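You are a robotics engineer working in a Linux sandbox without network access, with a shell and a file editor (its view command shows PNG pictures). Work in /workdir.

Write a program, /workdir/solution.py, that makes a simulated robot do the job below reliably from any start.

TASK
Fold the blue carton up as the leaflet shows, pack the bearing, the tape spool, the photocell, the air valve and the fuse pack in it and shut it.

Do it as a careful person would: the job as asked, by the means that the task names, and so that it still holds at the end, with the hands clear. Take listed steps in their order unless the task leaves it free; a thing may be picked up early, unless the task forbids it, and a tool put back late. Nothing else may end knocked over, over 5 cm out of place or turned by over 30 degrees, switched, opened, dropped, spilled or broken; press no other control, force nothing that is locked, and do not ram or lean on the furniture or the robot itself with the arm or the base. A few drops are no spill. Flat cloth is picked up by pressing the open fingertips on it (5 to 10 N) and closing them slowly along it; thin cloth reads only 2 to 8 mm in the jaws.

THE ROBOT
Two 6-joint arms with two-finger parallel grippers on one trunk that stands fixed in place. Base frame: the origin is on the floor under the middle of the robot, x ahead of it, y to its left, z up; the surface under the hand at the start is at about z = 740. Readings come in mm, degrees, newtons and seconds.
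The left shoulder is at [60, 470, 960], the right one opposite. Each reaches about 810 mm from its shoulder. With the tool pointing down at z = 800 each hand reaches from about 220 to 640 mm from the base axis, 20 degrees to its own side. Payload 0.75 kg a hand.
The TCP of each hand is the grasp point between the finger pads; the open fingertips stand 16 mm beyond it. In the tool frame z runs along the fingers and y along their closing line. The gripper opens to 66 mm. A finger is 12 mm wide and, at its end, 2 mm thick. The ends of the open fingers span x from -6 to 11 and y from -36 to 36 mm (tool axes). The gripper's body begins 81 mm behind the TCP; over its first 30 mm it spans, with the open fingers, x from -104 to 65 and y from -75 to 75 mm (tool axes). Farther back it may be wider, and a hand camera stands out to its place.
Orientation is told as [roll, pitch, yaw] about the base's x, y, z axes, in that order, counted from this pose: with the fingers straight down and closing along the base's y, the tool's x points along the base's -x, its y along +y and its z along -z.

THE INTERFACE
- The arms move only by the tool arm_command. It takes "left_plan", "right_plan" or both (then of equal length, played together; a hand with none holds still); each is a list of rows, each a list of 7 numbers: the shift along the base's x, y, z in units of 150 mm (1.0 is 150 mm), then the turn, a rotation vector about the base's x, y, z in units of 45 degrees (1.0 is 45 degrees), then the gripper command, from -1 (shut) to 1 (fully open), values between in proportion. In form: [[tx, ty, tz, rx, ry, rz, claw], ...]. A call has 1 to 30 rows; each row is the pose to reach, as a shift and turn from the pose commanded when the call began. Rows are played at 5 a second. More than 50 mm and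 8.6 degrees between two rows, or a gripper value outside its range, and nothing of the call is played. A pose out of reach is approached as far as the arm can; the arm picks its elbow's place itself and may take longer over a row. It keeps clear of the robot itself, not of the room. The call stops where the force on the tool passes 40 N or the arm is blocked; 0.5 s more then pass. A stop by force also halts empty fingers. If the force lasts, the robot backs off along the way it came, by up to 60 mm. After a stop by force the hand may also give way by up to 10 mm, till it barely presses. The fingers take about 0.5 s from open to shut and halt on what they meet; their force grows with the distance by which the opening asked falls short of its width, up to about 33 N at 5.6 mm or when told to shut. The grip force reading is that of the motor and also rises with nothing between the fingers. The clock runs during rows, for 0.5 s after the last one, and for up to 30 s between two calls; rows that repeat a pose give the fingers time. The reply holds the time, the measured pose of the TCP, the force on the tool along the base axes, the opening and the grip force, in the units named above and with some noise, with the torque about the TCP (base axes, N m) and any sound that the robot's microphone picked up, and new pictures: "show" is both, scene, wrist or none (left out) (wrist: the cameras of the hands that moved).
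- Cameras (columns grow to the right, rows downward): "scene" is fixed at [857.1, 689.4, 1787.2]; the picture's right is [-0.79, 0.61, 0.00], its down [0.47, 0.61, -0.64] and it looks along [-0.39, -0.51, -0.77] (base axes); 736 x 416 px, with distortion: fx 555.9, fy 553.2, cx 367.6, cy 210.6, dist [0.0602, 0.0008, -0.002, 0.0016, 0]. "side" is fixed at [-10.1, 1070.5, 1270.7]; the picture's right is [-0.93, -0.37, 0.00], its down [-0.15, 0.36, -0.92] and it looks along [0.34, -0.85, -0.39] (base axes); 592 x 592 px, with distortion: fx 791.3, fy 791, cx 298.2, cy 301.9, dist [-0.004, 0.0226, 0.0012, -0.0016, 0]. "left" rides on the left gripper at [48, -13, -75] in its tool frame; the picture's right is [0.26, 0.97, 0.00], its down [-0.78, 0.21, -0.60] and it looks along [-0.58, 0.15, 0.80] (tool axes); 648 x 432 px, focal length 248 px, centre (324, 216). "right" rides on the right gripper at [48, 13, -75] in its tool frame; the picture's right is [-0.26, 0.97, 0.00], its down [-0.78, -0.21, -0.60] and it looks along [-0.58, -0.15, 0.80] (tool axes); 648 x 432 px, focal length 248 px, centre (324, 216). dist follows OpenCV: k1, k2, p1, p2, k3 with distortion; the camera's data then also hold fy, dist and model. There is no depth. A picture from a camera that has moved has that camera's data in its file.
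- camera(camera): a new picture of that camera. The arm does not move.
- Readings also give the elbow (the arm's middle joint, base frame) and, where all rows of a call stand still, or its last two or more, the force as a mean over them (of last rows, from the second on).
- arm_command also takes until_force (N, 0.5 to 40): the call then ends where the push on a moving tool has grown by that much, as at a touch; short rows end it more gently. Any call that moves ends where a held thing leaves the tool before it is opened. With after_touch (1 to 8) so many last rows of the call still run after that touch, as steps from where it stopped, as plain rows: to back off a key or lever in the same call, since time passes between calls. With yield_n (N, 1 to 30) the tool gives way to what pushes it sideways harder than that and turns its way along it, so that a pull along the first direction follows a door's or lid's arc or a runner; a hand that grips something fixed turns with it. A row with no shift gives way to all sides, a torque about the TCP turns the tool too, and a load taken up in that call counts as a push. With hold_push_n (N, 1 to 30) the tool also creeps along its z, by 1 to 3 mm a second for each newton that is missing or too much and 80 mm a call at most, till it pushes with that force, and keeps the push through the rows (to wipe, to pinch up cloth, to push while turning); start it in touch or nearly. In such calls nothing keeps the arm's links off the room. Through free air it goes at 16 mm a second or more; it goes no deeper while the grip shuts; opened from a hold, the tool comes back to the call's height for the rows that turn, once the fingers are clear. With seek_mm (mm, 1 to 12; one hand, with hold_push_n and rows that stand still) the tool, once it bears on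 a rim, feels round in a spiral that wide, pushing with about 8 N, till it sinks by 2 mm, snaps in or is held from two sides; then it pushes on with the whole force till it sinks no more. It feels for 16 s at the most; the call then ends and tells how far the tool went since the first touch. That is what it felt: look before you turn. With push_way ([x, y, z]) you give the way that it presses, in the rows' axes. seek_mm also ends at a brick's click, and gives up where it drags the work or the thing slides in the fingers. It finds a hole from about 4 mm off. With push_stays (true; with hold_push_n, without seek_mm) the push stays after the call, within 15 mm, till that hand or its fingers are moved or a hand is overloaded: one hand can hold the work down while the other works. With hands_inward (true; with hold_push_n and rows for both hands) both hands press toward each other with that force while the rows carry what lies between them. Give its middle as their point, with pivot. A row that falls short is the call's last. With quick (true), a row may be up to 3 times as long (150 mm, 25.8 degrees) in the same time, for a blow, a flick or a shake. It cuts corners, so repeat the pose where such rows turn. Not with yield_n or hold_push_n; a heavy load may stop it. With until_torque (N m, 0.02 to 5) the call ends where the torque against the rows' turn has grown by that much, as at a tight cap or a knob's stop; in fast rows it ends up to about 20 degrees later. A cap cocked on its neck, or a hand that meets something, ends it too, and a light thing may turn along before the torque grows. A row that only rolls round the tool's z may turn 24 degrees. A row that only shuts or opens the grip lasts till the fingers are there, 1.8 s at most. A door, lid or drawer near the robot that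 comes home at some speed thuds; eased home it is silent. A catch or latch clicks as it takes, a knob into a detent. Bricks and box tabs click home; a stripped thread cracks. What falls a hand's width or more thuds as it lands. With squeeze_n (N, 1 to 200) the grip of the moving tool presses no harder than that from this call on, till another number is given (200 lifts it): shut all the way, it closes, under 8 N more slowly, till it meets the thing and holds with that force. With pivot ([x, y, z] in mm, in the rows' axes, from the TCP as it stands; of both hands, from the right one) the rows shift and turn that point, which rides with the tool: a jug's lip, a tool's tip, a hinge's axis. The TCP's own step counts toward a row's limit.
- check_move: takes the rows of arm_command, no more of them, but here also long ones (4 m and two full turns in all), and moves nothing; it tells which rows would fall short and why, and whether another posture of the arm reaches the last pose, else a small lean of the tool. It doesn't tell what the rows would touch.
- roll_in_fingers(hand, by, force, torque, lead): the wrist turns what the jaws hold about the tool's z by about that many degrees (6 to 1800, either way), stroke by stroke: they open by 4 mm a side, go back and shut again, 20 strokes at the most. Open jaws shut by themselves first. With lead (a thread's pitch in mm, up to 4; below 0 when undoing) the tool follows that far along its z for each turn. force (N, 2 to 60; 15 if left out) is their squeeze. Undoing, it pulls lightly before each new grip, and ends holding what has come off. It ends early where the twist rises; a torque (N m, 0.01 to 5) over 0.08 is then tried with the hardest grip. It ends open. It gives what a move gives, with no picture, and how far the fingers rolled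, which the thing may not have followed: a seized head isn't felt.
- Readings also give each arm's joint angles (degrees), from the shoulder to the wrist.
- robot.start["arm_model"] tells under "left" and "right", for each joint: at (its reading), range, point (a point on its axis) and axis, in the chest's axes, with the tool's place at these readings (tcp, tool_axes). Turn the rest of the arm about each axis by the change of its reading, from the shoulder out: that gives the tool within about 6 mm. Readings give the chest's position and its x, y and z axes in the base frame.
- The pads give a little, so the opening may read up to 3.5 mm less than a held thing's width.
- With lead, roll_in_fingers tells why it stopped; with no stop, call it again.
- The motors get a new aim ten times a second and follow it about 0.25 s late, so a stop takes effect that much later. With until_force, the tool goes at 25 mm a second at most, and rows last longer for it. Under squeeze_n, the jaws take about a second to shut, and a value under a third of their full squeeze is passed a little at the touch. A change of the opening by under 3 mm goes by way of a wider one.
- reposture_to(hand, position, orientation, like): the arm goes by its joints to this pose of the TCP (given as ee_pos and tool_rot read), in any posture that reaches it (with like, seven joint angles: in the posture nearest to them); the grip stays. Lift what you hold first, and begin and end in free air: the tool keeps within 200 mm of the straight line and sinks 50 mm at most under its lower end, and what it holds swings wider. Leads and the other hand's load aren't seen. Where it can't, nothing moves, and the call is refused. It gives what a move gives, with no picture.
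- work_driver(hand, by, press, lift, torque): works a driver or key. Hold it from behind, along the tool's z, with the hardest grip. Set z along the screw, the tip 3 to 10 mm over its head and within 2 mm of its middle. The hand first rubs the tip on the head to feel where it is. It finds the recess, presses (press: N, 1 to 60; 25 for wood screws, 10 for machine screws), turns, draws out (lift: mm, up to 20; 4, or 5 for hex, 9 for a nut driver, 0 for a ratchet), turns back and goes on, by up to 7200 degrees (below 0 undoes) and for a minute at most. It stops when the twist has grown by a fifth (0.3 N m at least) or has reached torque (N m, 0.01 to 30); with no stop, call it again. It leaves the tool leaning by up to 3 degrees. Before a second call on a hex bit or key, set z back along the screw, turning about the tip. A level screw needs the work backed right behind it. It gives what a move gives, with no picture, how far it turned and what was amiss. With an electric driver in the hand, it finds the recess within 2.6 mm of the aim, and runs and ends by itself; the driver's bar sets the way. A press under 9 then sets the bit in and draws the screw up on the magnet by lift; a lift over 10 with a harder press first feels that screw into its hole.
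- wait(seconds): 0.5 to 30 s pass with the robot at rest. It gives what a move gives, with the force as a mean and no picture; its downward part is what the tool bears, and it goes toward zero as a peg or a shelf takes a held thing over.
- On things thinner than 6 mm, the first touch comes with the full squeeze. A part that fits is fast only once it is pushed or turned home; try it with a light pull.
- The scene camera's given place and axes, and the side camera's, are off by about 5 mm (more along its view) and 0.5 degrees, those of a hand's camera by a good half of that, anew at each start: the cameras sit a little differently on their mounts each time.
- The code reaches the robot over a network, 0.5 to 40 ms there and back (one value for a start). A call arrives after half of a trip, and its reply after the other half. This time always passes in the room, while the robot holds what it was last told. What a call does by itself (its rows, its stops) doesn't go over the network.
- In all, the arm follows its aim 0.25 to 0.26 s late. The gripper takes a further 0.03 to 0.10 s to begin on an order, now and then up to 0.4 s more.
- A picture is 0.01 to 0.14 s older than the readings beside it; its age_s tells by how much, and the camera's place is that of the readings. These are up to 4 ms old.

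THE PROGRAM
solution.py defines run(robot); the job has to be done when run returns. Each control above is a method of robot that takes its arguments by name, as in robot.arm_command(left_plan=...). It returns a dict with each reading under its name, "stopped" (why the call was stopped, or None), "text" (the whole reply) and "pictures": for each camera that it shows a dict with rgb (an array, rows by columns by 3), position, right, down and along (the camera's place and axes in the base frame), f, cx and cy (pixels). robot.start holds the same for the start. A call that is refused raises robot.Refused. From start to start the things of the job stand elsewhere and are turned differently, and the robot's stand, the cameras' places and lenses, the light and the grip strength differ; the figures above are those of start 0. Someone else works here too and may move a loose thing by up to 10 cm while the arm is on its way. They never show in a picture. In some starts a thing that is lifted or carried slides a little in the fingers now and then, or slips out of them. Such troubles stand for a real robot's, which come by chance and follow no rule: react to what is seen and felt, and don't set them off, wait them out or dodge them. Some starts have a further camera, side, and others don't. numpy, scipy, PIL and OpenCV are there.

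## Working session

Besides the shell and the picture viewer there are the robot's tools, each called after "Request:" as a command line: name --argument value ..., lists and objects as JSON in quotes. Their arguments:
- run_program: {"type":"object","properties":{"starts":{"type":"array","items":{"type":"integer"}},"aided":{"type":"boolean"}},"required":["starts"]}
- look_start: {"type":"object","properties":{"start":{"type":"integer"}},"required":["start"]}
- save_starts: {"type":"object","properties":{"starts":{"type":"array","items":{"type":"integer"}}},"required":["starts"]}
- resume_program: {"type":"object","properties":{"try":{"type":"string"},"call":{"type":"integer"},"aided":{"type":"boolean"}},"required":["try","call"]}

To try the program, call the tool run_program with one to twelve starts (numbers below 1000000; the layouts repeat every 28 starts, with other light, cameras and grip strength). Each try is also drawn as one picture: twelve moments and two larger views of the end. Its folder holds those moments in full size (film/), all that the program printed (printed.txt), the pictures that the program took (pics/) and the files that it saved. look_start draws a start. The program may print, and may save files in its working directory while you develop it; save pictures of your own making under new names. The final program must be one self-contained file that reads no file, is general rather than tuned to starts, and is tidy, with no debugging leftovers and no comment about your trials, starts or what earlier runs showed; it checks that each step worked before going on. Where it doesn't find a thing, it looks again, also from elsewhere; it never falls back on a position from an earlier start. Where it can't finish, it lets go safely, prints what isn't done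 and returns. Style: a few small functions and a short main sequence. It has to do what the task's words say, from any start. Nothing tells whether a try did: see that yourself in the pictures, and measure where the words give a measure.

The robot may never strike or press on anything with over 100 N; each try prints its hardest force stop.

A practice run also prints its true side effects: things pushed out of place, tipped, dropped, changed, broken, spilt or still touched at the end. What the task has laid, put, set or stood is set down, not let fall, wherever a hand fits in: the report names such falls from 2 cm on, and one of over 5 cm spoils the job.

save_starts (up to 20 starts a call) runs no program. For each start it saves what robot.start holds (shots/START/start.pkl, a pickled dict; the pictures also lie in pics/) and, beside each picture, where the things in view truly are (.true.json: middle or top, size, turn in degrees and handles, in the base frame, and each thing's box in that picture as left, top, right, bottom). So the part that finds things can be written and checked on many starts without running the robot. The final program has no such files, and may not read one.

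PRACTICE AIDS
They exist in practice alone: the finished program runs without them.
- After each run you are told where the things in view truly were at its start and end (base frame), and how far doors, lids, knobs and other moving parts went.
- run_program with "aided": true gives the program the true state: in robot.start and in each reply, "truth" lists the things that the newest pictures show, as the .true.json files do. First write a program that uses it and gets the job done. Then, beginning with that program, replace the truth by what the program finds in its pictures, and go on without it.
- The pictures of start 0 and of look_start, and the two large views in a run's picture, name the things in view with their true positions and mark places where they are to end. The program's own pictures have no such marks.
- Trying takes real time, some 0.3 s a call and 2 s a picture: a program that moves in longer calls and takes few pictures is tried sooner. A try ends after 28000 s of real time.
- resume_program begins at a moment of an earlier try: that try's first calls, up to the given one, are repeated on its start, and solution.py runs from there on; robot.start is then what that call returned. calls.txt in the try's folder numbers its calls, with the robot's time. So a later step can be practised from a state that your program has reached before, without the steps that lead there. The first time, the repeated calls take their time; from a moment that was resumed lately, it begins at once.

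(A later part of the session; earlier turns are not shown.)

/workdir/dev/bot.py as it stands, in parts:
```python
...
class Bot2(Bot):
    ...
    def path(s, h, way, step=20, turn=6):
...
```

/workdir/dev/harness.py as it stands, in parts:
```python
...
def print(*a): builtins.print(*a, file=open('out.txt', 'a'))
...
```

```bash
cd /workdir && cmp solution.py final_v1.py && ls runs/111_start286 runs/111_start286/film && ls runs/111_start286/pics | tail -14 && tail -22 runs/111_start286/calls.txt | cut -c1-150
```

```text
runs/111_start286:
calls.txt
film
film.png
pics
printed.txt
solution.py

runs/111_start286/film:
00_0s.png
01_21s.png
02_68s.png
03_96s.png
04_130s.png
05_168s.png
06_217s.png
07_274s.png
08_348s.png
09_467s.png
10_583s.png
11_700s.png
251_right.json
251_right.png
257_left.json
257_left.png
262_left.json
262_left.png
263_left.json
263_left.png
263_right.json
263_right.png
277_left.json
277_left.png
277_right.json
277_right.png
212 644.6 s arm_command
213 646.9 s arm_command
214 647.6 s arm_command
215 648.6 s arm_command
216 649.9 s arm_command
217 653.2 s arm_command
218 658.8 s arm_command
219 661.3 s arm_command
220 663.2 s arm_command
221 667.3 s arm_command
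222 669.0 s arm_command
223 675.7 s arm_command
224 677.8 s arm_command
225 680.9 s arm_command
226 685.7 s arm_command
227 687.6 s arm_command
228 689.4 s arm_command
229 690.5 s arm_command
230 691.8 s arm_command
231 693.9 s arm_command
232 695.2 s arm_command
233 700.0 s arm_command
```

View /workdir/runs/111_start286/film.png

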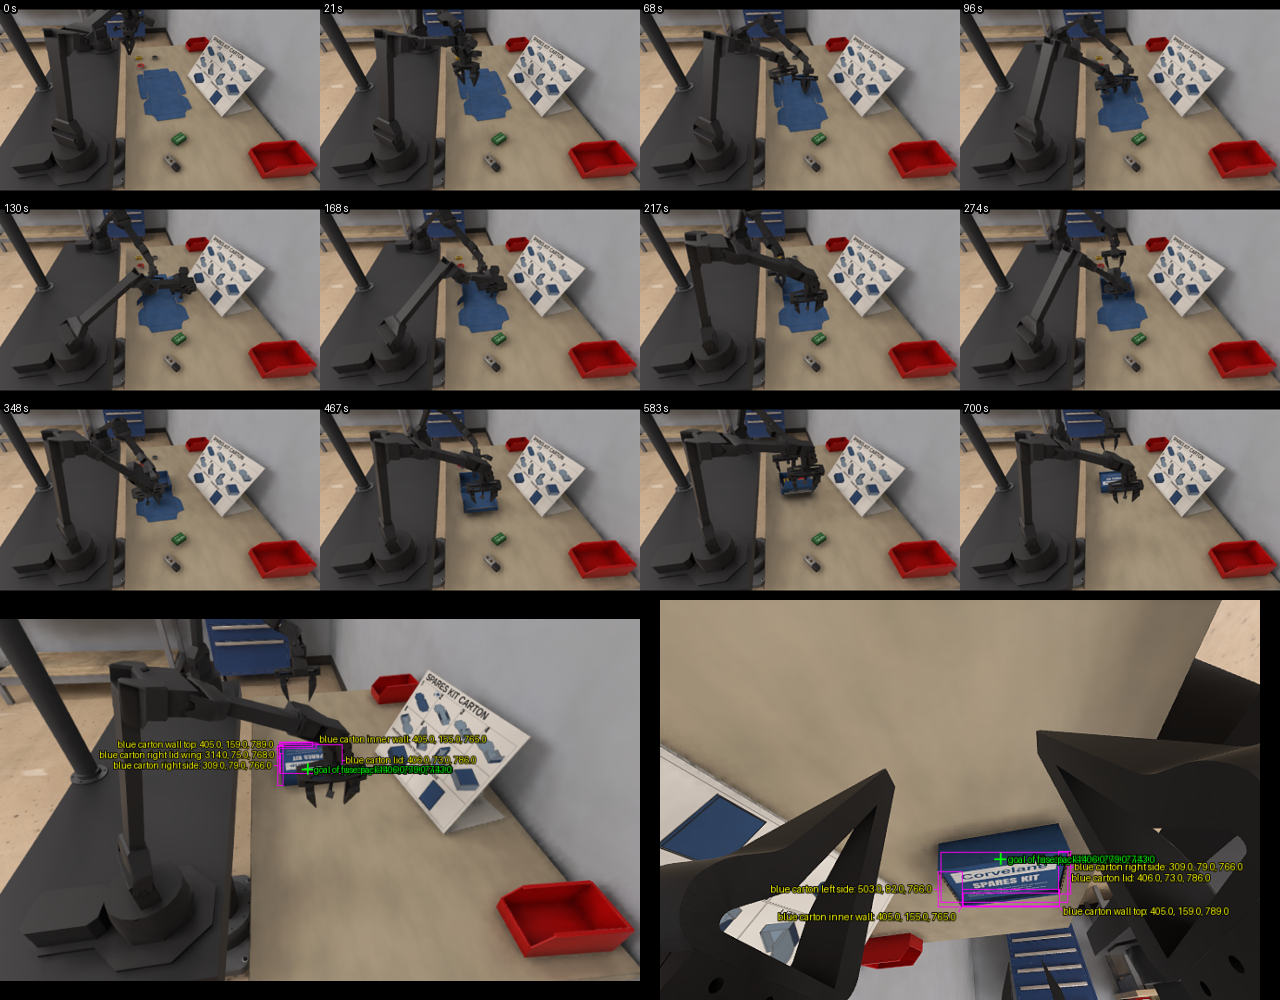

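```bash
cd /workdir && cat > tools/last.py <<'E'
import sys,glob,os,cv2,numpy as np
tiles=[]
for d in sorted(glob.glob(f'runs/{sys.argv[1]}_start*')):
    ps=sorted(glob.glob(d+'/pics/*.png'),key=lambda p:int(os.path.basename(p).split('_')[0]))
    print(d,[os.path.basename(p) for p in ps[-7:]])
    ns=sorted({int(os.path.basename(p).split('_')[0]) for p in ps})
    single=[n for n in ns if sum(int(os.path.basename(p).split('_')[0])==n for p in ps)==1]
    p=[p for p in ps if int(os.path.basename(p).split('_')[0])==single[-1]][0]
    im=cv2.imread(p)[60:330,150:520].copy()
    cv2.putText(im,d.split('start')[1]+' '+os.path.basename(p),(5,18),0,0.6,(0,255,255),2)
    tiles.append(im)
while len(tiles)%3: tiles.append(tiles[0]*0)
cv2.imwrite('tmp/m.png',np.vstack([np.hstack(tiles[i:i+3]) for i in range(0,len(tiles),3)]))
E
python3 tools/last.py 111
```

```text
runs/111_start281 ['261_right.png', '265_left.png', '270_left.png', '271_left.png', '271_right.png', '285_left.png', '285_right.png']
runs/111_start286 ['251_left.png', '257_left.png', '262_left.png', '263_right.png', '263_left.png', '277_left.png', '277_right.png']
runs/111_start291 ['259_left.png', '265_left.png', '270_left.png', '271_left.png', '271_right.png', '285_left.png', '285_right.png']
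runs/111_start300 ['259_right.png', '263_left.png', '269_right.png', '270_right.png', '270_left.png', '284_left.png', '284_right.png']
runs/111_start303 ['314_right.png', '319_left.png', '325_left.png', '326_left.png', '326_right.png', '339_left.png', '339_right.png']
runs/111_start307 ['256_left.png', '260_left.png', '266_left.png', '267_left.png', '267_right.png', '281_left.png', '281_right.png']
```

View /workdir/tmp/m.png

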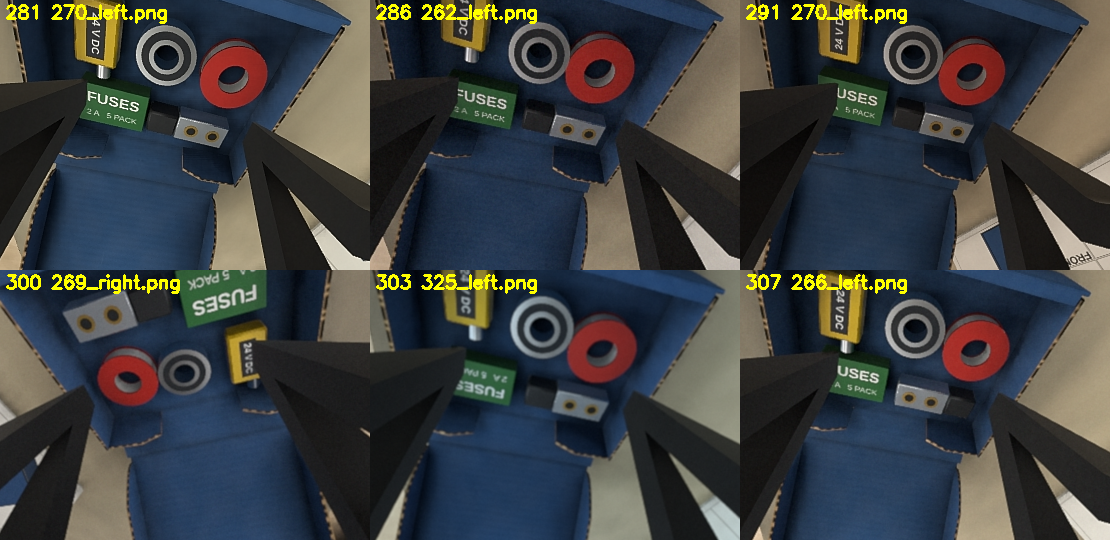

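Request:
run_program --starts '[420,450,485,521,554,586]'

```text
start 420: the program ran to its end; ended at 762 s after 256 calls; force stops 0; side effects: kit eye was dropped, not set down; photocell was let fall 5 cm into its place; picture: runs/112_start420/film.png
truly, at the start (base frame, mm): blue carton middle [452.0, 33.0, 741.0], turned 154.0 degrees; bearing middle [345.0, 330.0, 749.0], turned 102.0 degrees; blue carton inside top [451.0, 32.0, 743.0], turned 154.0 degrees; tape spool middle [496.0, 269.0, 749.0], turned -50.0 degrees; photocell middle [323.0, 240.0, 749.0], turned 54.0 degrees; air valve middle [385.0, -416.0, 750.0], turned -107.0 degrees; fuse pack middle [590.0, -228.0, 749.0], turned 32.0 degrees; blue carton lid middle [360.0, -151.0, 741.0], turned to 0.0 degrees (shut 90.0, open 0.0); blue carton right lid wing middle [259.0, -105.0, 741.0], turned to 0.0 degrees (shut 90.0, open 0.0); blue carton back wall middle [405.0, -61.0, 741.0], turned to -0.0 degrees (shut 90.0, open 0.0); blue carton right back ear middle [297.0, -7.0, 741.0], turned to 0.0 degrees (shut 90.0, open 0.0); blue carton lid flap middle [317.0, -237.0, 741.0], turned to 0.0 degrees (shut 90.0, open 0.0); blue carton left lid wing middle [457.0, -203.0, 741.0], turned to 0.0 degrees (shut 90.0, open 0.0); blue carton left back ear middle [513.0, -114.0, 741.0], turned to 0.0 degrees (shut 90.0, open 0.0); blue carton right front ear middle [392.0, 183.0, 741.0], turned to -0.0 degrees (shut 90.0, open 0.0); blue carton right side middle [344.0, 87.0, 741.0], turned to 0.0 degrees (shut 90.0, open 0.0)
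truly, at the end (base frame, mm): blue carton middle [406.0, 76.0, 741.0], turned -179.0 degrees; bearing middle [403.0, 97.0, 752.0], turned -47.0 degrees; blue carton inside top [406.0, 74.0, 743.0], turned -179.0 degrees; tape spool middle [459.0, 97.0, 752.0], turned -39.0 degrees; photocell middle [355.0, 111.0, 752.0], turned 92.0 degrees; air valve middle [446.0, 38.0, 753.0], turned 2.0 degrees; fuse pack middle [364.0, 42.0, 752.0], turned -179.0 degrees; blue carton wall top middle [404.0, 154.0, 789.0], turned to 93.5 degrees (shut 90.0, open 0.0); blue carton front wall middle [404.0, 158.0, 766.0], turned to 89.4 degrees (shut 90.0, open 0.0); blue carton inner wall middle [404.0, 151.0, 766.0], turned to 85.7 degrees (shut 90.0, open 0.0); blue carton lid flap middle [404.0, 146.0, 763.0], turned to 84.7 degrees (shut 90.0, open 0.0); blue carton right front ear middle [337.0, 153.0, 765.0], turned to 89.6 degrees (shut 90.0, open 0.0); blue carton left front ear middle [471.0, 156.0, 766.0], turned to 89.6 degrees (shut 90.0, open 0.0); blue carton lid middle [406.0, 69.0, 786.0], turned to 94.9 degrees (shut 90.0, open 0.0); blue carton right side middle [310.0, 74.0, 766.0], turned to 91.2 degrees (shut 90.0, open 0.0); blue carton right lid wing middle [313.0, 69.0, 768.0], turned to 89.0 degrees (shut 90.0, open 0.0)
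truly, parts that move: blue carton lid turns from 90 (shut) to 0 (open) degrees: 0 at the start, -0.5 to 95 on the way, 94.9 at the end; blue carton right lid wing turns from 90 (shut) to 0 (open) degrees: 0 at the start, 0 to 172 on the way, 89 at the end; blue carton back wall turns from 90 (shut) to 0 (open) degrees: -0 at the start, -2.4 to 90.6 on the way, 87.5 at the end; blue carton right back ear turns from 90 (shut) to 0 (open) degrees: 0 at the start, -73.8 to 172 on the way, 90.1 at the end; blue carton lid flap turns from 90 (shut) to 0 (open) degrees: 0 at the start, -0.1 to 131.5 on the way, 84.7 at the end; blue carton left lid wing turns from 90 (shut) to 0 (open) degrees: 0 at the start, 0 to 172 on the way, 89.9 at the end; blue carton left back ear turns from 90 (shut) to 0 (open) degrees: 0 at the start, -55.8 to 172 on the way, 89.9 at the end; blue carton right front ear turns from 90 (shut) to 0 (open) degrees: -0 at the start, -78 to 170.4 on the way, 89.6 at the end
Could not pack the photocell: the photocell is not in the fingers
The carton is packed and shut.

start 450: the program ran to its end; ended at 790 s after 261 calls; force stops 0; side effects: none; picture: runs/112_start450/film.png
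truly, at the start (base frame, mm): blue carton middle [472.0, -19.0, 741.0], turned 176.0 degrees; bearing middle [397.0, 380.0, 749.0], turned 101.0 degrees; blue carton inside top [472.0, -21.0, 743.0], turned 176.0 degrees; tape spool middle [360.0, 251.0, 749.0], turned -11.0 degrees; photocell middle [446.0, 300.0, 749.0], turned 140.0 degrees; air valve middle [291.0, -270.0, 750.0], turned 82.0 degrees; fuse pack middle [600.0, -373.0, 749.0], turned -105.0 degrees; blue carton right back ear middle [344.0, -115.0, 741.0], turned to 0.0 degrees (shut 90.0, open 0.0); blue carton right front ear middle [359.0, 97.0, 741.0], turned to -0.0 degrees (shut 90.0, open 0.0); blue carton right lid wing middle [347.0, -220.0, 741.0], turned to 0.0 degrees (shut 90.0, open 0.0); blue carton right side middle [351.0, -10.0, 741.0], turned to 0.0 degrees (shut 90.0, open 0.0); blue carton back wall middle [464.0, -124.0, 741.0], turned to -0.0 degrees (shut 90.0, open 0.0); blue carton wall top middle [481.0, 114.0, 741.0], turned to -0.0 degrees (shut 90.0, open 0.0); blue carton lid middle [457.0, -225.0, 741.0], turned to 0.0 degrees (shut 90.0, open 0.0); blue carton inner wall middle [483.0, 141.0, 741.0], turned to 0.0 degrees (shut 90.0, open 0.0); blue carton front wall middle [479.0, 87.0, 741.0], turned to -0.0 degrees (shut 90.0, open 0.0)
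truly, at the end (base frame, mm): blue carton middle [404.0, 85.0, 741.0], turned -179.0 degrees; bearing middle [410.0, 105.0, 752.0], turned -65.0 degrees; blue carton inside top [404.0, 84.0, 743.0], turned -179.0 degrees; tape spool middle [460.0, 104.0, 752.0], turned -168.0 degrees; photocell middle [350.0, 102.0, 752.0], turned -89.0 degrees; air valve middle [446.0, 48.0, 753.0], turned -178.0 degrees; fuse pack middle [366.0, 46.0, 752.0], turned -178.0 degrees; blue carton wall top middle [402.0, 164.0, 789.0], turned to 93.1 degrees (shut 90.0, open 0.0); blue carton front wall middle [402.0, 167.0, 766.0], turned to 89.4 degrees (shut 90.0, open 0.0); blue carton inner wall middle [402.0, 160.0, 766.0], turned to 86.0 degrees (shut 90.0, open 0.0); blue carton lid flap middle [402.0, 155.0, 763.0], turned to 84.7 degrees (shut 90.0, open 0.0); blue carton right front ear middle [335.0, 162.0, 766.0], turned to 89.6 degrees (shut 90.0, open 0.0); blue carton left front ear middle [469.0, 165.0, 766.0], turned to 89.6 degrees (shut 90.0, open 0.0); blue carton lid middle [404.0, 78.0, 786.0], turned to 94.9 degrees (shut 90.0, open 0.0); blue carton right side middle [307.0, 83.0, 766.0], turned to 89.7 degrees (shut 90.0, open 0.0); blue carton right lid wing middle [312.0, 78.0, 768.0], turned to 89.2 degrees (shut 90.0, open 0.0)
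truly, parts that move: blue carton right back ear turns from 90 (shut) to 0 (open) degrees: 0 at the start, -76.6 to 172 on the way, 89.4 at the end; blue carton right front ear turns from 90 (shut) to 0 (open) degrees: -0 at the start, -78.1 to 169.7 on the way, 89.6 at the end; blue carton right lid wing turns from 90 (shut) to 0 (open) degrees: 0 at the start, 0 to 172 on the way, 89.2 at the end; blue carton right side turns from 90 (shut) to 0 (open) degrees: 0 at the start, 0 to 160.9 on the way, 89.7 at the end; blue carton back wall turns from 90 (shut) to 0 (open) degrees: -0 at the start, -2.4 to 90.6 on the way, 87.5 at the end; blue carton wall top turns from 90 (shut) to 0 (open) degrees: -0 at the start, -0.1 to 95 on the way, 93.1 at the end; blue carton lid turns from 90 (shut) to 0 (open) degrees: 0 at the start, -0.4 to 95 on the way, 94.9 at the end; blue carton inner wall turns from 90 (shut) to 0 (open) degrees: 0 at the start, 0 to 101.1 on the way, 86 at the end
Could not bring the blank within reach: the carton is not as it was expected
The carton is packed and shut.

start 485: the program ran to its end; ended at 864 s after 286 calls; force stops 1, the hardest at 40 N; side effects: none; picture: runs/112_start485/film.png
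truly, at the start (base frame, mm): blue carton middle [365.0, 149.0, 741.0], turned 176.0 degrees; bearing middle [568.0, 329.0, 749.0], turned -12.0 degrees; blue carton inside top [365.0, 147.0, 743.0], turned 176.0 degrees; tape spool middle [574.0, 240.0, 749.0], turned 12.0 degrees; photocell middle [473.0, 509.0, 749.0], turned 87.0 degrees; air valve middle [325.0, -222.0, 750.0], turned 54.0 degrees; fuse pack middle [561.0, -168.0, 749.0], turned 169.0 degrees; blue carton inner wall middle [377.0, 309.0, 741.0], turned to 0.0 degrees (shut 90.0, open 0.0); blue carton wall top middle [375.0, 282.0, 741.0], turned to -0.0 degrees (shut 90.0, open 0.0); blue carton front wall middle [373.0, 254.0, 741.0], turned to -0.0 degrees (shut 90.0, open 0.0); blue carton right front ear middle [253.0, 265.0, 741.0], turned to -0.0 degrees (shut 90.0, open 0.0); blue carton right lid wing middle [240.0, -52.0, 741.0], turned to 0.0 degrees (shut 90.0, open 0.0); blue carton lid middle [350.0, -57.0, 741.0], turned to 0.0 degrees (shut 90.0, open 0.0); blue carton right back ear middle [238.0, 53.0, 741.0], turned to 0.0 degrees (shut 90.0, open 0.0); blue carton back wall middle [358.0, 43.0, 741.0], turned to -0.0 degrees (shut 90.0, open 0.0); blue carton left front ear middle [493.0, 247.0, 741.0], turned to -0.0 degrees (shut 90.0, open 0.0)
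truly, at the end (base frame, mm): blue carton middle [404.0, 82.0, 741.0], turned -177.0 degrees; bearing middle [405.0, 106.0, 752.0], turned 5.0 degrees; blue carton inside top [404.0, 81.0, 743.0], turned -177.0 degrees; tape spool middle [461.0, 104.0, 752.0], turned 25.0 degrees; photocell middle [349.0, 113.0, 752.0], turned 93.0 degrees; air valve middle [447.0, 47.0, 753.0], turned -177.0 degrees; fuse pack middle [363.0, 44.0, 752.0], turned 3.0 degrees; blue carton wall top middle [401.0, 161.0, 789.0], turned to 93.2 degrees (shut 90.0, open 0.0); blue carton front wall middle [401.0, 164.0, 766.0], turned to 89.4 degrees (shut 90.0, open 0.0); blue carton inner wall middle [401.0, 157.0, 766.0], turned to 85.9 degrees (shut 90.0, open 0.0); blue carton lid flap middle [401.0, 152.0, 763.0], turned to 84.7 degrees (shut 90.0, open 0.0); blue carton right front ear middle [333.0, 158.0, 766.0], turned to 89.6 degrees (shut 90.0, open 0.0); blue carton left front ear middle [468.0, 164.0, 766.0], turned to 89.6 degrees (shut 90.0, open 0.0); blue carton lid middle [404.0, 75.0, 786.0], turned to 94.9 degrees (shut 90.0, open 0.0); blue carton right side middle [308.0, 78.0, 766.0], turned to 89.7 degrees (shut 90.0, open 0.0); blue carton right lid wing middle [312.0, 73.0, 768.0], turned to 88.7 degrees (shut 90.0, open 0.0)
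truly, parts that move: blue carton inner wall turns from 90 (shut) to 0 (open) degrees: 0 at the start, 0 to 109.8 on the way, 85.9 at the end; blue carton wall top turns from 90 (shut) to 0 (open) degrees: -0 at the start, -0.1 to 94.6 on the way, 93.2 at the end; blue carton front wall turns from 90 (shut) to 0 (open) degrees: -0 at the start, -0 to 90 on the way, 89.4 at the end; blue carton right front ear turns from 90 (shut) to 0 (open) degrees: -0 at the start, -77.3 to 169.6 on the way, 89.6 at the end; blue carton right lid wing turns from 90 (shut) to 0 (open) degrees: 0 at the start, 0 to 172 on the way, 88.7 at the end; blue carton lid turns from 90 (shut) to 0 (open) degrees: 0 at the start, -0.4 to 95 on the way, 94.9 at the end; blue carton right back ear turns from 90 (shut) to 0 (open) degrees: 0 at the start, -75.3 to 172 on the way, 90.6 at the end; blue carton back wall turns from 90 (shut) to 0 (open) degrees: -0 at the start, -2.4 to 90.6 on the way, 87.5 at the end
Could not clear room for the blank: the fuse pack is not in the fingers
Could not clear room for the blank: the air valve is not in the fingers
Could not fold the lid's flap: stopped in row 6 (left hand): the force on the tool passed its limit at 40 N (the readings are from after the stop); the commanded pose is now the measured one
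The carton is packed and shut.

start 521: the program ran to its end; ended at 715 s after 239 calls; force stops 0; side effects: none; picture: runs/112_start521/film.png
truly, at the start (base frame, mm): blue carton middle [472.0, 41.0, 741.0], turned 164.0 degrees; bearing middle [404.0, 409.0, 749.0], turned 64.0 degrees; blue carton inside top [472.0, 39.0, 743.0], turned 164.0 degrees; tape spool middle [335.0, 320.0, 749.0], turned 146.0 degrees; photocell middle [497.0, 414.0, 749.0], turned -34.0 degrees; air valve middle [460.0, -413.0, 750.0], turned -169.0 degrees; fuse pack middle [601.0, -289.0, 749.0], turned 38.0 degrees; blue carton right lid wing middle [308.0, -129.0, 741.0], turned to 0.0 degrees (shut 90.0, open 0.0); blue carton right back ear middle [327.0, -27.0, 741.0], turned to 0.0 degrees (shut 90.0, open 0.0); blue carton lid middle [415.0, -157.0, 741.0], turned to 0.0 degrees (shut 90.0, open 0.0); blue carton back wall middle [443.0, -61.0, 741.0], turned to -0.0 degrees (shut 90.0, open 0.0); blue carton lid flap middle [388.0, -249.0, 741.0], turned to 0.0 degrees (shut 90.0, open 0.0); blue carton right side middle [356.0, 75.0, 741.0], turned to 0.0 degrees (shut 90.0, open 0.0); blue carton right front ear middle [387.0, 178.0, 741.0], turned to -0.0 degrees (shut 90.0, open 0.0); blue carton inner wall middle [517.0, 194.0, 741.0], turned to 0.0 degrees (shut 90.0, open 0.0); blue carton left lid wing middle [520.0, -191.0, 741.0], turned to 0.0 degrees (shut 90.0, open 0.0)
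truly, at the end (base frame, mm): blue carton middle [399.0, 77.0, 741.0], turned -178.0 degrees; bearing middle [399.0, 99.0, 752.0], turned -104.0 degrees; blue carton inside top [399.0, 75.0, 743.0], turned -178.0 degrees; tape spool middle [455.0, 95.0, 752.0], turned -19.0 degrees; photocell middle [343.0, 104.0, 752.0], turned 91.0 degrees; air valve middle [441.0, 38.0, 753.0], turned 0.0 degrees; fuse pack middle [362.0, 38.0, 752.0], turned 2.0 degrees; blue carton wall top middle [397.0, 155.0, 789.0], turned to 93.8 degrees (shut 90.0, open 0.0); blue carton front wall middle [397.0, 159.0, 766.0], turned to 89.4 degrees (shut 90.0, open 0.0); blue carton inner wall middle [397.0, 151.0, 765.0], turned to 85.4 degrees (shut 90.0, open 0.0); blue carton lid flap middle [397.0, 147.0, 763.0], turned to 84.8 degrees (shut 90.0, open 0.0); blue carton right front ear middle [330.0, 153.0, 766.0], turned to 89.6 degrees (shut 90.0, open 0.0); blue carton left front ear middle [464.0, 157.0, 766.0], turned to 89.6 degrees (shut 90.0, open 0.0); blue carton lid middle [400.0, 70.0, 786.0], turned to 94.9 degrees (shut 90.0, open 0.0); blue carton right side middle [303.0, 74.0, 766.0], turned to 89.7 degrees (shut 90.0, open 0.0); blue carton right lid wing middle [307.0, 69.0, 768.0], turned to 89.0 degrees (shut 90.0, open 0.0)
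truly, parts that move: blue carton right lid wing turns from 90 (shut) to 0 (open) degrees: 0 at the start, 0 to 172 on the way, 89 at the end; blue carton right back ear turns from 90 (shut) to 0 (open) degrees: 0 at the start, -77.2 to 172 on the way, 90.1 at the end; blue carton lid turns from 90 (shut) to 0 (open) degrees: 0 at the start, -0.5 to 94.9 on the way, 94.9 at the end; blue carton back wall turns from 90 (shut) to 0 (open) degrees: -0 at the start, -2.4 to 90.6 on the way, 88.1 at the end; blue carton lid flap turns from 90 (shut) to 0 (open) degrees: 0 at the start, 0 to 133.4 on the way, 84.8 at the end; blue carton right side turns from 90 (shut) to 0 (open) degrees: 0 at the start, 0 to 161.3 on the way, 89.7 at the end; blue carton right front ear turns from 90 (shut) to 0 (open) degrees: -0 at the start, -78.9 to 169.9 on the way, 89.6 at the end; blue carton inner wall turns from 90 (shut) to 0 (open) degrees: 0 at the start, 0 to 101.1 on the way, 85.4 at the end
The carton is packed and shut.

start 554: the program ran to its end; ended at 964 s after 310 calls; force stops 1, the hardest at 40 N; side effects: none; picture: runs/112_start554/film.png
truly, at the start (base frame, mm): blue carton middle [493.0, 41.0, 741.0], turned 165.0 degrees; bearing middle [340.0, 368.0, 749.0], turned -95.0 degrees; blue carton inside top [492.0, 39.0, 743.0], turned 165.0 degrees; tape spool middle [557.0, 380.0, 749.0], turned -44.0 degrees; photocell middle [539.0, 275.0, 749.0], turned -76.0 degrees; air valve middle [448.0, -427.0, 750.0], turned -13.0 degrees; fuse pack middle [649.0, -360.0, 749.0], turned 140.0 degrees; blue carton right side middle [376.0, 71.0, 741.0], turned to 0.0 degrees (shut 90.0, open 0.0); blue carton right lid wing middle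 [333.0, -134.0, 741.0], turned to 0.0 degrees (shut 90.0, open 0.0); blue carton right front ear middle [404.0, 175.0, 741.0], turned to -0.0 degrees (shut 90.0, open 0.0); blue carton right back ear middle [350.0, -30.0, 741.0], turned to 0.0 degrees (shut 90.0, open 0.0); blue carton lid middle [441.0, -159.0, 741.0], turned to 0.0 degrees (shut 90.0, open 0.0); blue carton back wall middle [466.0, -61.0, 741.0], turned to -0.0 degrees (shut 90.0, open 0.0); blue carton lid flap middle [416.0, -252.0, 741.0], turned to 0.0 degrees (shut 90.0, open 0.0); blue carton front wall middle [520.0, 143.0, 741.0], turned to -0.0 degrees (shut 90.0, open 0.0); blue carton wall top middle [527.0, 170.0, 741.0], turned to -0.0 degrees (shut 90.0, open 0.0)
truly, at the end (base frame, mm): blue carton middle [403.0, 82.0, 741.0], turned -177.0 degrees; bearing middle [400.0, 103.0, 752.0], turned 107.0 degrees; blue carton inside top [403.0, 81.0, 743.0], turned -177.0 degrees; tape spool middle [456.0, 103.0, 752.0], turned -47.0 degrees; photocell middle [349.0, 97.0, 752.0], turned -90.0 degrees; air valve middle [446.0, 45.0, 753.0], turned -177.0 degrees; fuse pack middle [366.0, 44.0, 752.0], turned -1.0 degrees; blue carton wall top middle [400.0, 161.0, 789.0], turned to 94.3 degrees (shut 90.0, open 0.0); blue carton front wall middle [399.0, 164.0, 766.0], turned to 89.4 degrees (shut 90.0, open 0.0); blue carton inner wall middle [400.0, 157.0, 765.0], turned to 84.9 degrees (shut 90.0, open 0.0); blue carton lid flap middle [400.0, 153.0, 763.0], turned to 84.7 degrees (shut 90.0, open 0.0); blue carton right front ear middle [332.0, 158.0, 766.0], turned to 89.6 degrees (shut 90.0, open 0.0); blue carton left front ear middle [467.0, 164.0, 766.0], turned to 89.6 degrees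 (shut 90.0, open 0.0); blue carton lid middle [403.0, 75.0, 786.0], turned to 94.9 degrees (shut 90.0, open 0.0); blue carton right side middle [307.0, 78.0, 766.0], turned to 90.0 degrees (shut 90.0, open 0.0); blue carton right lid wing middle [311.0, 74.0, 768.0], turned to 89.4 degrees (shut 90.0, open 0.0)
truly, parts that move: blue carton right side turns from 90 (shut) to 0 (open) degrees: 0 at the start, 0 to 161.2 on the way, 90 at the end; blue carton right lid wing turns from 90 (shut) to 0 (open) degrees: 0 at the start, 0 to 172 on the way, 89.4 at the end; blue carton right front ear turns from 90 (shut) to 0 (open) degrees: -0 at the start, -78.9 to 170 on the way, 89.6 at the end; blue carton right back ear turns from 90 (shut) to 0 (open) degrees: 0 at the start, -76.8 to 172 on the way, 89.9 at the end; blue carton lid turns from 90 (shut) to 0 (open) degrees: 0 at the start, -0.5 to 94.9 on the way, 94.9 at the end; blue carton back wall turns from 90 (shut) to 0 (open) degrees: -0 at the start, -2.3 to 90.6 on the way, 87.6 at the end; blue carton lid flap turns from 90 (shut) to 0 (open) degrees: 0 at the start, 0 to 132.4 on the way, 84.7 at the end; blue carton front wall turns from 90 (shut) to 0 (open) degrees: -0 at the start, -0.1 to 89.7 on the way, 89.4 at the end
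Could not fold the lid's wings: the table's rim keeps the fingertip off the card
Could not fold the lid's wings: stopped in row 5 (left hand): the force on the tool passed its limit at 40 N (the readings are from after the stop); the commanded pose is now the measured one
Could not pack the photocell: the photocell is not in the fingers
The carton is packed and shut.

start 586: the program ran to its end; ended at 767 s after 256 calls; force stops 0; side effects: none; picture: runs/112_start586/film.png
truly, at the start (base frame, mm): blue carton middle [495.0, -214.0, 741.0], turned 22.0 degrees; bearing middle [328.0, 162.0, 749.0], turned -136.0 degrees; blue carton inside top [494.0, -212.0, 743.0], turned 22.0 degrees; tape spool middle [601.0, 71.0, 749.0], turned -102.0 degrees; photocell middle [551.0, 229.0, 749.0], turned 78.0 degrees; air valve middle [312.0, -373.0, 750.0], turned 26.0 degrees; fuse pack middle [380.0, -460.0, 749.0], turned 135.0 degrees; blue carton lid flap middle [383.0, 67.0, 741.0], turned to 0.0 degrees (shut 90.0, open 0.0); blue carton lid middle [419.0, -22.0, 741.0], turned to 0.0 degrees (shut 90.0, open 0.0); blue carton left lid wing middle [315.0, -60.0, 741.0], turned to 0.0 degrees (shut 90.0, open 0.0); blue carton left side middle [382.0, -258.0, 741.0], turned to 0.0 degrees (shut 90.0, open 0.0); blue carton left front ear middle [422.0, -358.0, 741.0], turned to -0.0 degrees (shut 90.0, open 0.0); blue carton right lid wing middle [520.0, 21.0, 741.0], turned to 0.0 degrees (shut 90.0, open 0.0); blue carton left back ear middle [344.0, -161.0, 741.0], turned to 0.0 degrees (shut 90.0, open 0.0); blue carton back wall middle [456.0, -116.0, 741.0], turned to -0.0 degrees (shut 90.0, open 0.0); blue carton front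 wall middle [534.0, -312.0, 741.0], turned to -0.0 degrees (shut 90.0, open 0.0)
truly, at the end (base frame, mm): blue carton middle [396.0, -92.0, 741.0], turned -1.0 degrees; bearing middle [400.0, -62.0, 752.0], turned 62.0 degrees; blue carton inside top [397.0, -91.0, 743.0], turned -1.0 degrees; tape spool middle [451.0, -64.0, 752.0], turned 31.0 degrees; photocell middle [342.0, -48.0, 752.0], turned 89.0 degrees; air valve middle [436.0, -124.0, 753.0], turned -180.0 degrees; fuse pack middle [358.0, -116.0, 752.0], turned -1.0 degrees; blue carton wall top middle [396.0, -171.0, 789.0], turned to 93.6 degrees (shut 90.0, open 0.0); blue carton front wall middle [396.0, -174.0, 766.0], turned to 89.4 degrees (shut 90.0, open 0.0); blue carton inner wall middle [396.0, -167.0, 765.0], turned to 85.6 degrees (shut 90.0, open 0.0); blue carton lid flap middle [396.0, -162.0, 763.0], turned to 84.7 degrees (shut 90.0, open 0.0); blue carton left front ear middle [328.0, -170.0, 766.0], turned to 89.6 degrees (shut 90.0, open 0.0); blue carton right front ear middle [463.0, -171.0, 766.0], turned to 89.6 degrees (shut 90.0, open 0.0); blue carton lid middle [397.0, -85.0, 786.0], turned to 94.9 degrees (shut 90.0, open 0.0); blue carton left side middle [300.0, -91.0, 766.0], turned to 89.7 degrees (shut 90.0, open 0.0); blue carton left lid wing middle [304.0, -87.0, 768.0], turned to 89.4 degrees (shut 90.0, open 0.0)
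truly, parts that move: blue carton lid flap turns from 90 (shut) to 0 (open) degrees: 0 at the start, 0 to 131.9 on the way, 84.7 at the end; blue carton lid turns from 90 (shut) to 0 (open) degrees: 0 at the start, -0.4 to 95 on the way, 94.9 at the end; blue carton left lid wing turns from 90 (shut) to 0 (open) degrees: 0 at the start, 0 to 172 on the way, 89.4 at the end; blue carton left side turns from 90 (shut) to 0 (open) degrees: 0 at the start, 0 to 161.1 on the way, 89.7 at the end; blue carton left front ear turns from 90 (shut) to 0 (open) degrees: -0 at the start, -78.7 to 169.4 on the way, 89.6 at the end; blue carton right lid wing turns from 90 (shut) to 0 (open) degrees: 0 at the start, 0 to 172 on the way, 90 at the end; blue carton left back ear turns from 90 (shut) to 0 (open) degrees: 0 at the start, -78.7 to 172 on the way, 90.1 at the end; blue carton back wall turns from 90 (shut) to 0 (open) degrees: -0 at the start, -2.3 to 90.6 on the way, 87.5 at the end
The carton is packed and shut.
```

```bash
cd /workdir && ls runs/112_start420/pics | grep png | tail -62 | tr '\n' ' '; echo; sed -n 170,225p runs/112_start420/calls.txt | cut -c1-170; cat tools/pv.py
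```

```text
168_right.png 169_right.png 173_left.png 173_right.png 174_right.png 179_left.png 179_right.png 180_right.png 185_right.png 186_right.png 190_left.png 190_right.png 191_right.png 201_right.png 203_right.png 204_right.png 208_left.png 208_right.png 211_left.png 212_left.png 212_right.png 216_right.png 221_left.png 224_left.png 225_left.png 225_right.png 229_right.png 234_left.png 236_left.png 237_left.png 237_right.png 243_right.png 249_left.png 249_right.png 250_left.png 250_right.png 251_left.png 251_right.png 252_left.png 252_right.png 253_left.png 253_right.png 255_left.png 255_right.png 256_left.png 256_right.png 257_scene.png 259_left.png 261_left.png 263_left.png 263_right.png 268_left.png 273_left.png 275_left.png 276_left.png 276_right.png 282_left.png 287_left.png 288_left.png 288_right.png 302_left.png 302_right.png 
170 526.2 s arm_command
171 530.7 s arm_command
172 534.1 s arm_command
173 535.7 s arm_command
174 537.7 s arm_command
175 543.7 s arm_command
176 544.4 s arm_command
177 545.4 s arm_command
178 546.7 s arm_command
179 550.0 s arm_command
180 551.6 s arm_command
181 555.3 s arm_command
182 557.1 s arm_command
183 558.6 s arm_command
184 562.0 s arm_command
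185 563.6 s arm_command
186 565.6 s arm_command
187 568.5 s arm_command
188 569.3 s arm_command
189 570.2 s arm_command
190 571.6 s arm_command
191 574.5 s arm_command
192 576.0 s arm_command
193 579.4 s arm_command
194 581.1 s arm_command
195 582.7 s arm_command
196 588.0 s arm_command
197 589.8 s arm_command
198 592.3 s arm_command
199 595.6 s arm_command
200 596.5 s arm_command
201 597.3 s arm_command
202 598.2 s arm_command
203 600.9 s arm_command
204 603.1 s arm_command
205 605.1 s reposture_to
206 607.1 s reposture_to
207 608.6 s arm_command
208 612.3 s arm_command
209 614.8 s arm_command
210 617.6 s arm_command
211 619.6 s arm_command
212 623.2 s arm_command
213 626.0 s arm_command
214 626.1 s camera
215 653.8 s arm_command
216 656.5 s arm_command
217 658.3 s arm_command
218 659.9 s arm_command
219 662.6 s arm_command
220 664.6 s arm_command
221 667.2 s arm_command
222 673.8 s arm_command
223 674.9 s arm_command
224 675.6 s arm_command
225 676.6 s arm_command
import sys,glob,pickle,os,numpy as np,cv2
if os.path.exists('/workdir/tmp/m.png'): os.remove('/workdir/tmp/m.png')
d=sorted(glob.glob(f"/workdir/runs/{os.environ.get('R','')}*"))[-1];L={e['n']:e for e in pickle.load(open(d+'/log.pkl','rb'))}
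cols,sc,crop=int(sys.argv[1]),float(sys.argv[2]),sys.argv[3];T=[]
for a in sys.argv[4:]:
    n,*c=a.split(':');P=L[int(n)]['r']['pictures']
    for k in c or P:
        im=P[k]['rgb'][...,::-1]
        if crop!='-': x0,y0,x1,y1=map(int,crop.split(','));im=im[y0:y1,x0:x1]
        im=cv2.resize(im,None,fx=sc,fy=sc,interpolation=cv2.INTER_AREA if sc<1 else cv2.INTER_CUBIC);cv2.putText(im,f"{n} {k} {L[int(n)]['tag']}",(4,14),0,.45,(0,255,255));T.append(im)
h=max(t.shape[0] for t in T);w=max(t.shape[1] for t in T);M=np.zeros((h*-(-len(T)//cols),w*cols,3),np.uint8)
for i,t in enumerate(T): M[i//cols*h:,i%cols*w:][:t.shape[0],:t.shape[1]]=t
cv2.imwrite('/workdir/tmp/m.png',M)
```

```bash
cd /workdir && python3 - <<'E'
import cv2,numpy as np
d='runs/112_start420/pics/'
n=['236_left','237_left','237_right','243_right','259_left','253_left']
T=[]
for k in n:
    im=cv2.imread(d+k+'.png');cv2.putText(im,k,(5,18),0,.6,(0,255,255),2);T.append(im)
cv2.imwrite('tmp/m.png',np.vstack([np.hstack(T[i:i+2]) for i in (0,2,4)]))
E
cat dev/harness.py dev/drop.py dev/all.py tools/st.py; cat dev/aided.py | head -40
```

```text
import pickle, builtins, sys, base64, zlib, traceback
np.set_printoptions(precision=1, suppress=True, linewidth=200)
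def print(*a): builtins.print(*a, file=open('out.txt', 'a'))
class Spy:
    def __init__(s, robot):
        s.r = robot; s.start = robot.start; s.Refused = robot.Refused; s.n = 0; s.log = [dict(tag='start', r=robot.start, last=robot.start, n=-1)]; s.said = {}; s.job = None; s.last = robot.start
        s.mock = type(robot).__name__ == 'Mock'; s.T = {t['name']: t for t in robot.start.get('truth', [])}; s.verbose = True
    def call(s, name, kw):
        r = getattr(s.r, name)(**kw); s.n += 1; f = sys._getframe(2)
        while f.f_code.co_name in ('play', 'dropping', 'view', 'look', 'peek', '<lambda>', '<listcomp>'): f = f.f_back
        tag = f.f_code.co_name; j = s.job
        if name != 'camera': s.last = r
        for t in r.get('truth', []) or []: s.T[t['name']] = t
        s.log.append(dict(tag=tag, r=r, last=s.last, n=s.n, kw=kw, state=pickle.dumps(s.state())))
        o = []
        for t in r.get('truth', []) if r['pictures'] else []:
            k = ''.join(w[0] for w in t['name'][12:].split())
            if 'now' in t and abs(t['now']-s.said.get(k, 0)) > 1.2: s.said[k] = t['now']; o.append(f"{k}={t['now']:.0f}")
            if t['name'] == 'blue carton' and s.said.get(k) != (v := [int(x) for x in t['centre']+[t['yaw'], t['tilt']]]): s.said[k] = v; o.append(str(v))
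        for a in j.arms if s.verbose else ():
            if a.name+'_plan' in kw:
                a.read(r); C = j.axes.T; I = lambda v: ','.join(f'{x:.0f}' for x in v)
                o.insert(0, f"{a.name[0]} {I(C@(a.tip()-j.origin))} e {I(C@(a.tip()-a.aim()[0])) if not a.rows else ''} F {I(C@r[a.name+'_ft_force'])} w{a.width:.0f}/{r[a.name+'_gripper_force']:.0f}")
        if o: print(s.n, tag, *o)
        for l in r['text'].split('\n') if name != 'camera' else ():
            if not l.startswith(('clock','left_','right_','chest','stops so far','left joints allow','right joints allow')): print(s.n, '   !!', l[:250])
        return r
    def state(s):
        d = {k: v for k, v in s.job.__dict__.items() if k not in ('robot', 'arms', 'front', 'back', 'carton', 'parts')}
        return dict(parts=[(p.place, p.yaw, p.packed) for p in s.job.parts], job=d, angles=s.job.carton.angles, arms=[a.__dict__ for a in s.job.arms], n=s.n, said=s.said, T=s.T)
    def restore(s):
        d = pickle.loads(zlib.decompress(base64.b64decode(STATE))); s.n, s.said, s.T = d['n'], d['said'], d['T']; s.job.__dict__.update(d['job']); s.job.carton.angles = d['angles']; s.job.place(s.job.pose)
        for p, e in zip(s.job.parts, d['parts']): p.place, p.yaw, p.packed = (*e, False)[:3]
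        for a, e in zip(s.job.arms, d['arms']):
            a.__dict__.update(e); a.rows = []
            if s.mock:
                Q = a.inverse(*a.sent); s.r.q[a.name] = Q[np.abs(Q-a.q).sum(1).argmin()]; s.r.g[a.name] = a.gap; s.r.n = s.n
            else: a.read(s.start)
    def arm_command(s, **kw): return s.call('arm_command', kw)
    def reposture_to(s, **kw): return s.call('reposture_to', kw)
    def camera(s, **kw): return s.call('camera', kw)
    def wait(s, **kw): return s.call('wait', kw)
def run(robot):
    spy = Spy(robot); spy.job = job = DevJob(spy)
    if RESUME: spy.restore()
    if spy.mock: STIFFNESS[:] *= 1000
    try: main(job)
    except Exception:
        print(traceback.format_exc()[-900:])
        if spy.mock: raise
    finally:
        print('clock', spy.last['clock']); pickle.dump(spy.log, open('log.pkl', 'wb'))
TRIES = 4
def main(j):
    rng = np.random.default_rng(int(abs(j.robot.start['left_ft_force'][0] * 1000 + j.robot.start['left_ee_pos'][0] * 10)))
    todo = set(range(5)); play = DevJob.play
    def dropping(*a, **k):
        f = sys._getframe(1)
        if f.f_code.co_name == 'carry_in' and (arm := f.f_locals['arm']).picked_at and (i := j.parts.index(f.f_locals['part'])) in todo:
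            todo.remove(i); n = rng.integers(1, min(len(arm.rows) - 3, 14))
            print(j.robot.n, 'DROP', j.parts[i].name, n, len(arm.rows), I(j.local(arm.rows[n][0])))
            arm.rows[n:n + 2] = [(p, R, 66) for p, R, _ in arm.rows[n:n + 2]]
        return play(*a, **k)
    DevJob.play = dropping
    go(j)
TRIES = 3
def main(j): go(j)
import pickle,sys,zlib,base64,glob,numpy as np
L=pickle.load(open(glob.glob(f'/workdir/runs/{sys.argv[1]}*/log.pkl')[0],'rb'));e=[e for e in L[1:] if e['n']==int(sys.argv[2])][0]
print('STATE =',base64.b64encode(zlib.compress(e['state'])))

I = lambda v: ','.join(f'{x:.0f}' for x in v)
short = lambda n: ''.join(w[0] for w in n.split())
def tname(n): return 'blue carton '+n.replace('wing','lid wing').replace('flap','lid flap')
class DevJob(Job):
    step = 0
    def peek(s): s.play(show='none' if s.robot.mock else 'wrist')
    def play(s, free=False, show='none', **o):
        if not s.robot.mock and sys._getframe(1).f_code.co_name in ('sweep', 'pinch_wall', 'tuck_flap'): show = 'wrist'
        return super().play(free, show, **o)
    def peek2(s): s.back.to(); s.peek()
    def true_angle(s, n):
        a, b = ('right', 'left') if s.front.side > 0 else ('left', 'right')
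        return s.robot.T.get(tname(n.replace('near', a).replace('far', b)), {}).get('now', np.nan)
    def fit(s, view, moved):
        if s.robot.mock: return True
        ok = super().fit(view, moved); t = s.robot.T.get('blue carton')
        e = I(np.r_[s.pose[:2]-t['centre'][:2], wrap(s.pose[2]-t['yaw'])]) if t else ''
        print(s.robot.n, 'FIT' if moved else 'fit', view.arm.name[0], 'ok' if ok else 'BAD', s.stats[:2], 'pose', I(s.pose), 'err', e, 'wob', I(s.stats[2][:3]), *(f'{short(n)} {s.carton[n]:.0f}/{s.true_angle(n):.0f}' for r in s.watched for n in r))
        return ok
_find = Part.find
def mockup(job):
    g = run.__globals__; T = job.robot.T
    class V:
        def __init__(s, r, arm=None): s.arm = arm
        def true(s): return s
        blue = np.zeros((9, 9), bool); rgb = np.ones((9, 9, 3))
        def project(s, p): return p[..., :2]
    def find(p, *a):
        if p.place is None: p.place, p.yaw = np.r_[T[p.name]['centre'][:2], TABLE], T[p.name]['yaw']
        elif (f := sys._getframe(1)).f_code.co_name == 'set_aside': p.place = np.r_[job.at(f.f_locals['p'])[:2], TABLE]
        return True
    def measure(s, views):
        for n in s.watched[0] if s.watched else ():
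            if 'ear' not in n and n != 'back wall' and s.carton[n] < 14: s.carton[n] += 7 if len(s.watched[0]) < 3 else 3
    import geo; x, y, a = geo.flatpose(T); a = np.degrees(a)
    g.update(View=V, camera_shift=lambda *a: 0*Z, find_carton=lambda *k: np.array([x, y, (a+90) % 360-90])); Part.find = find; Tracker.measure = measure
    import itertools; cnt = itertools.count(0, 1000); g['sample'] = lambda *a: np.array(next(cnt))
    def boom(s, why): raise SystemExit('FAILED '+str([(f.name,f.lineno) for f in traceback.extract_stack() if 'solution' in f.filename][4:-1])+why)
    Failed.__init__ = boom
```

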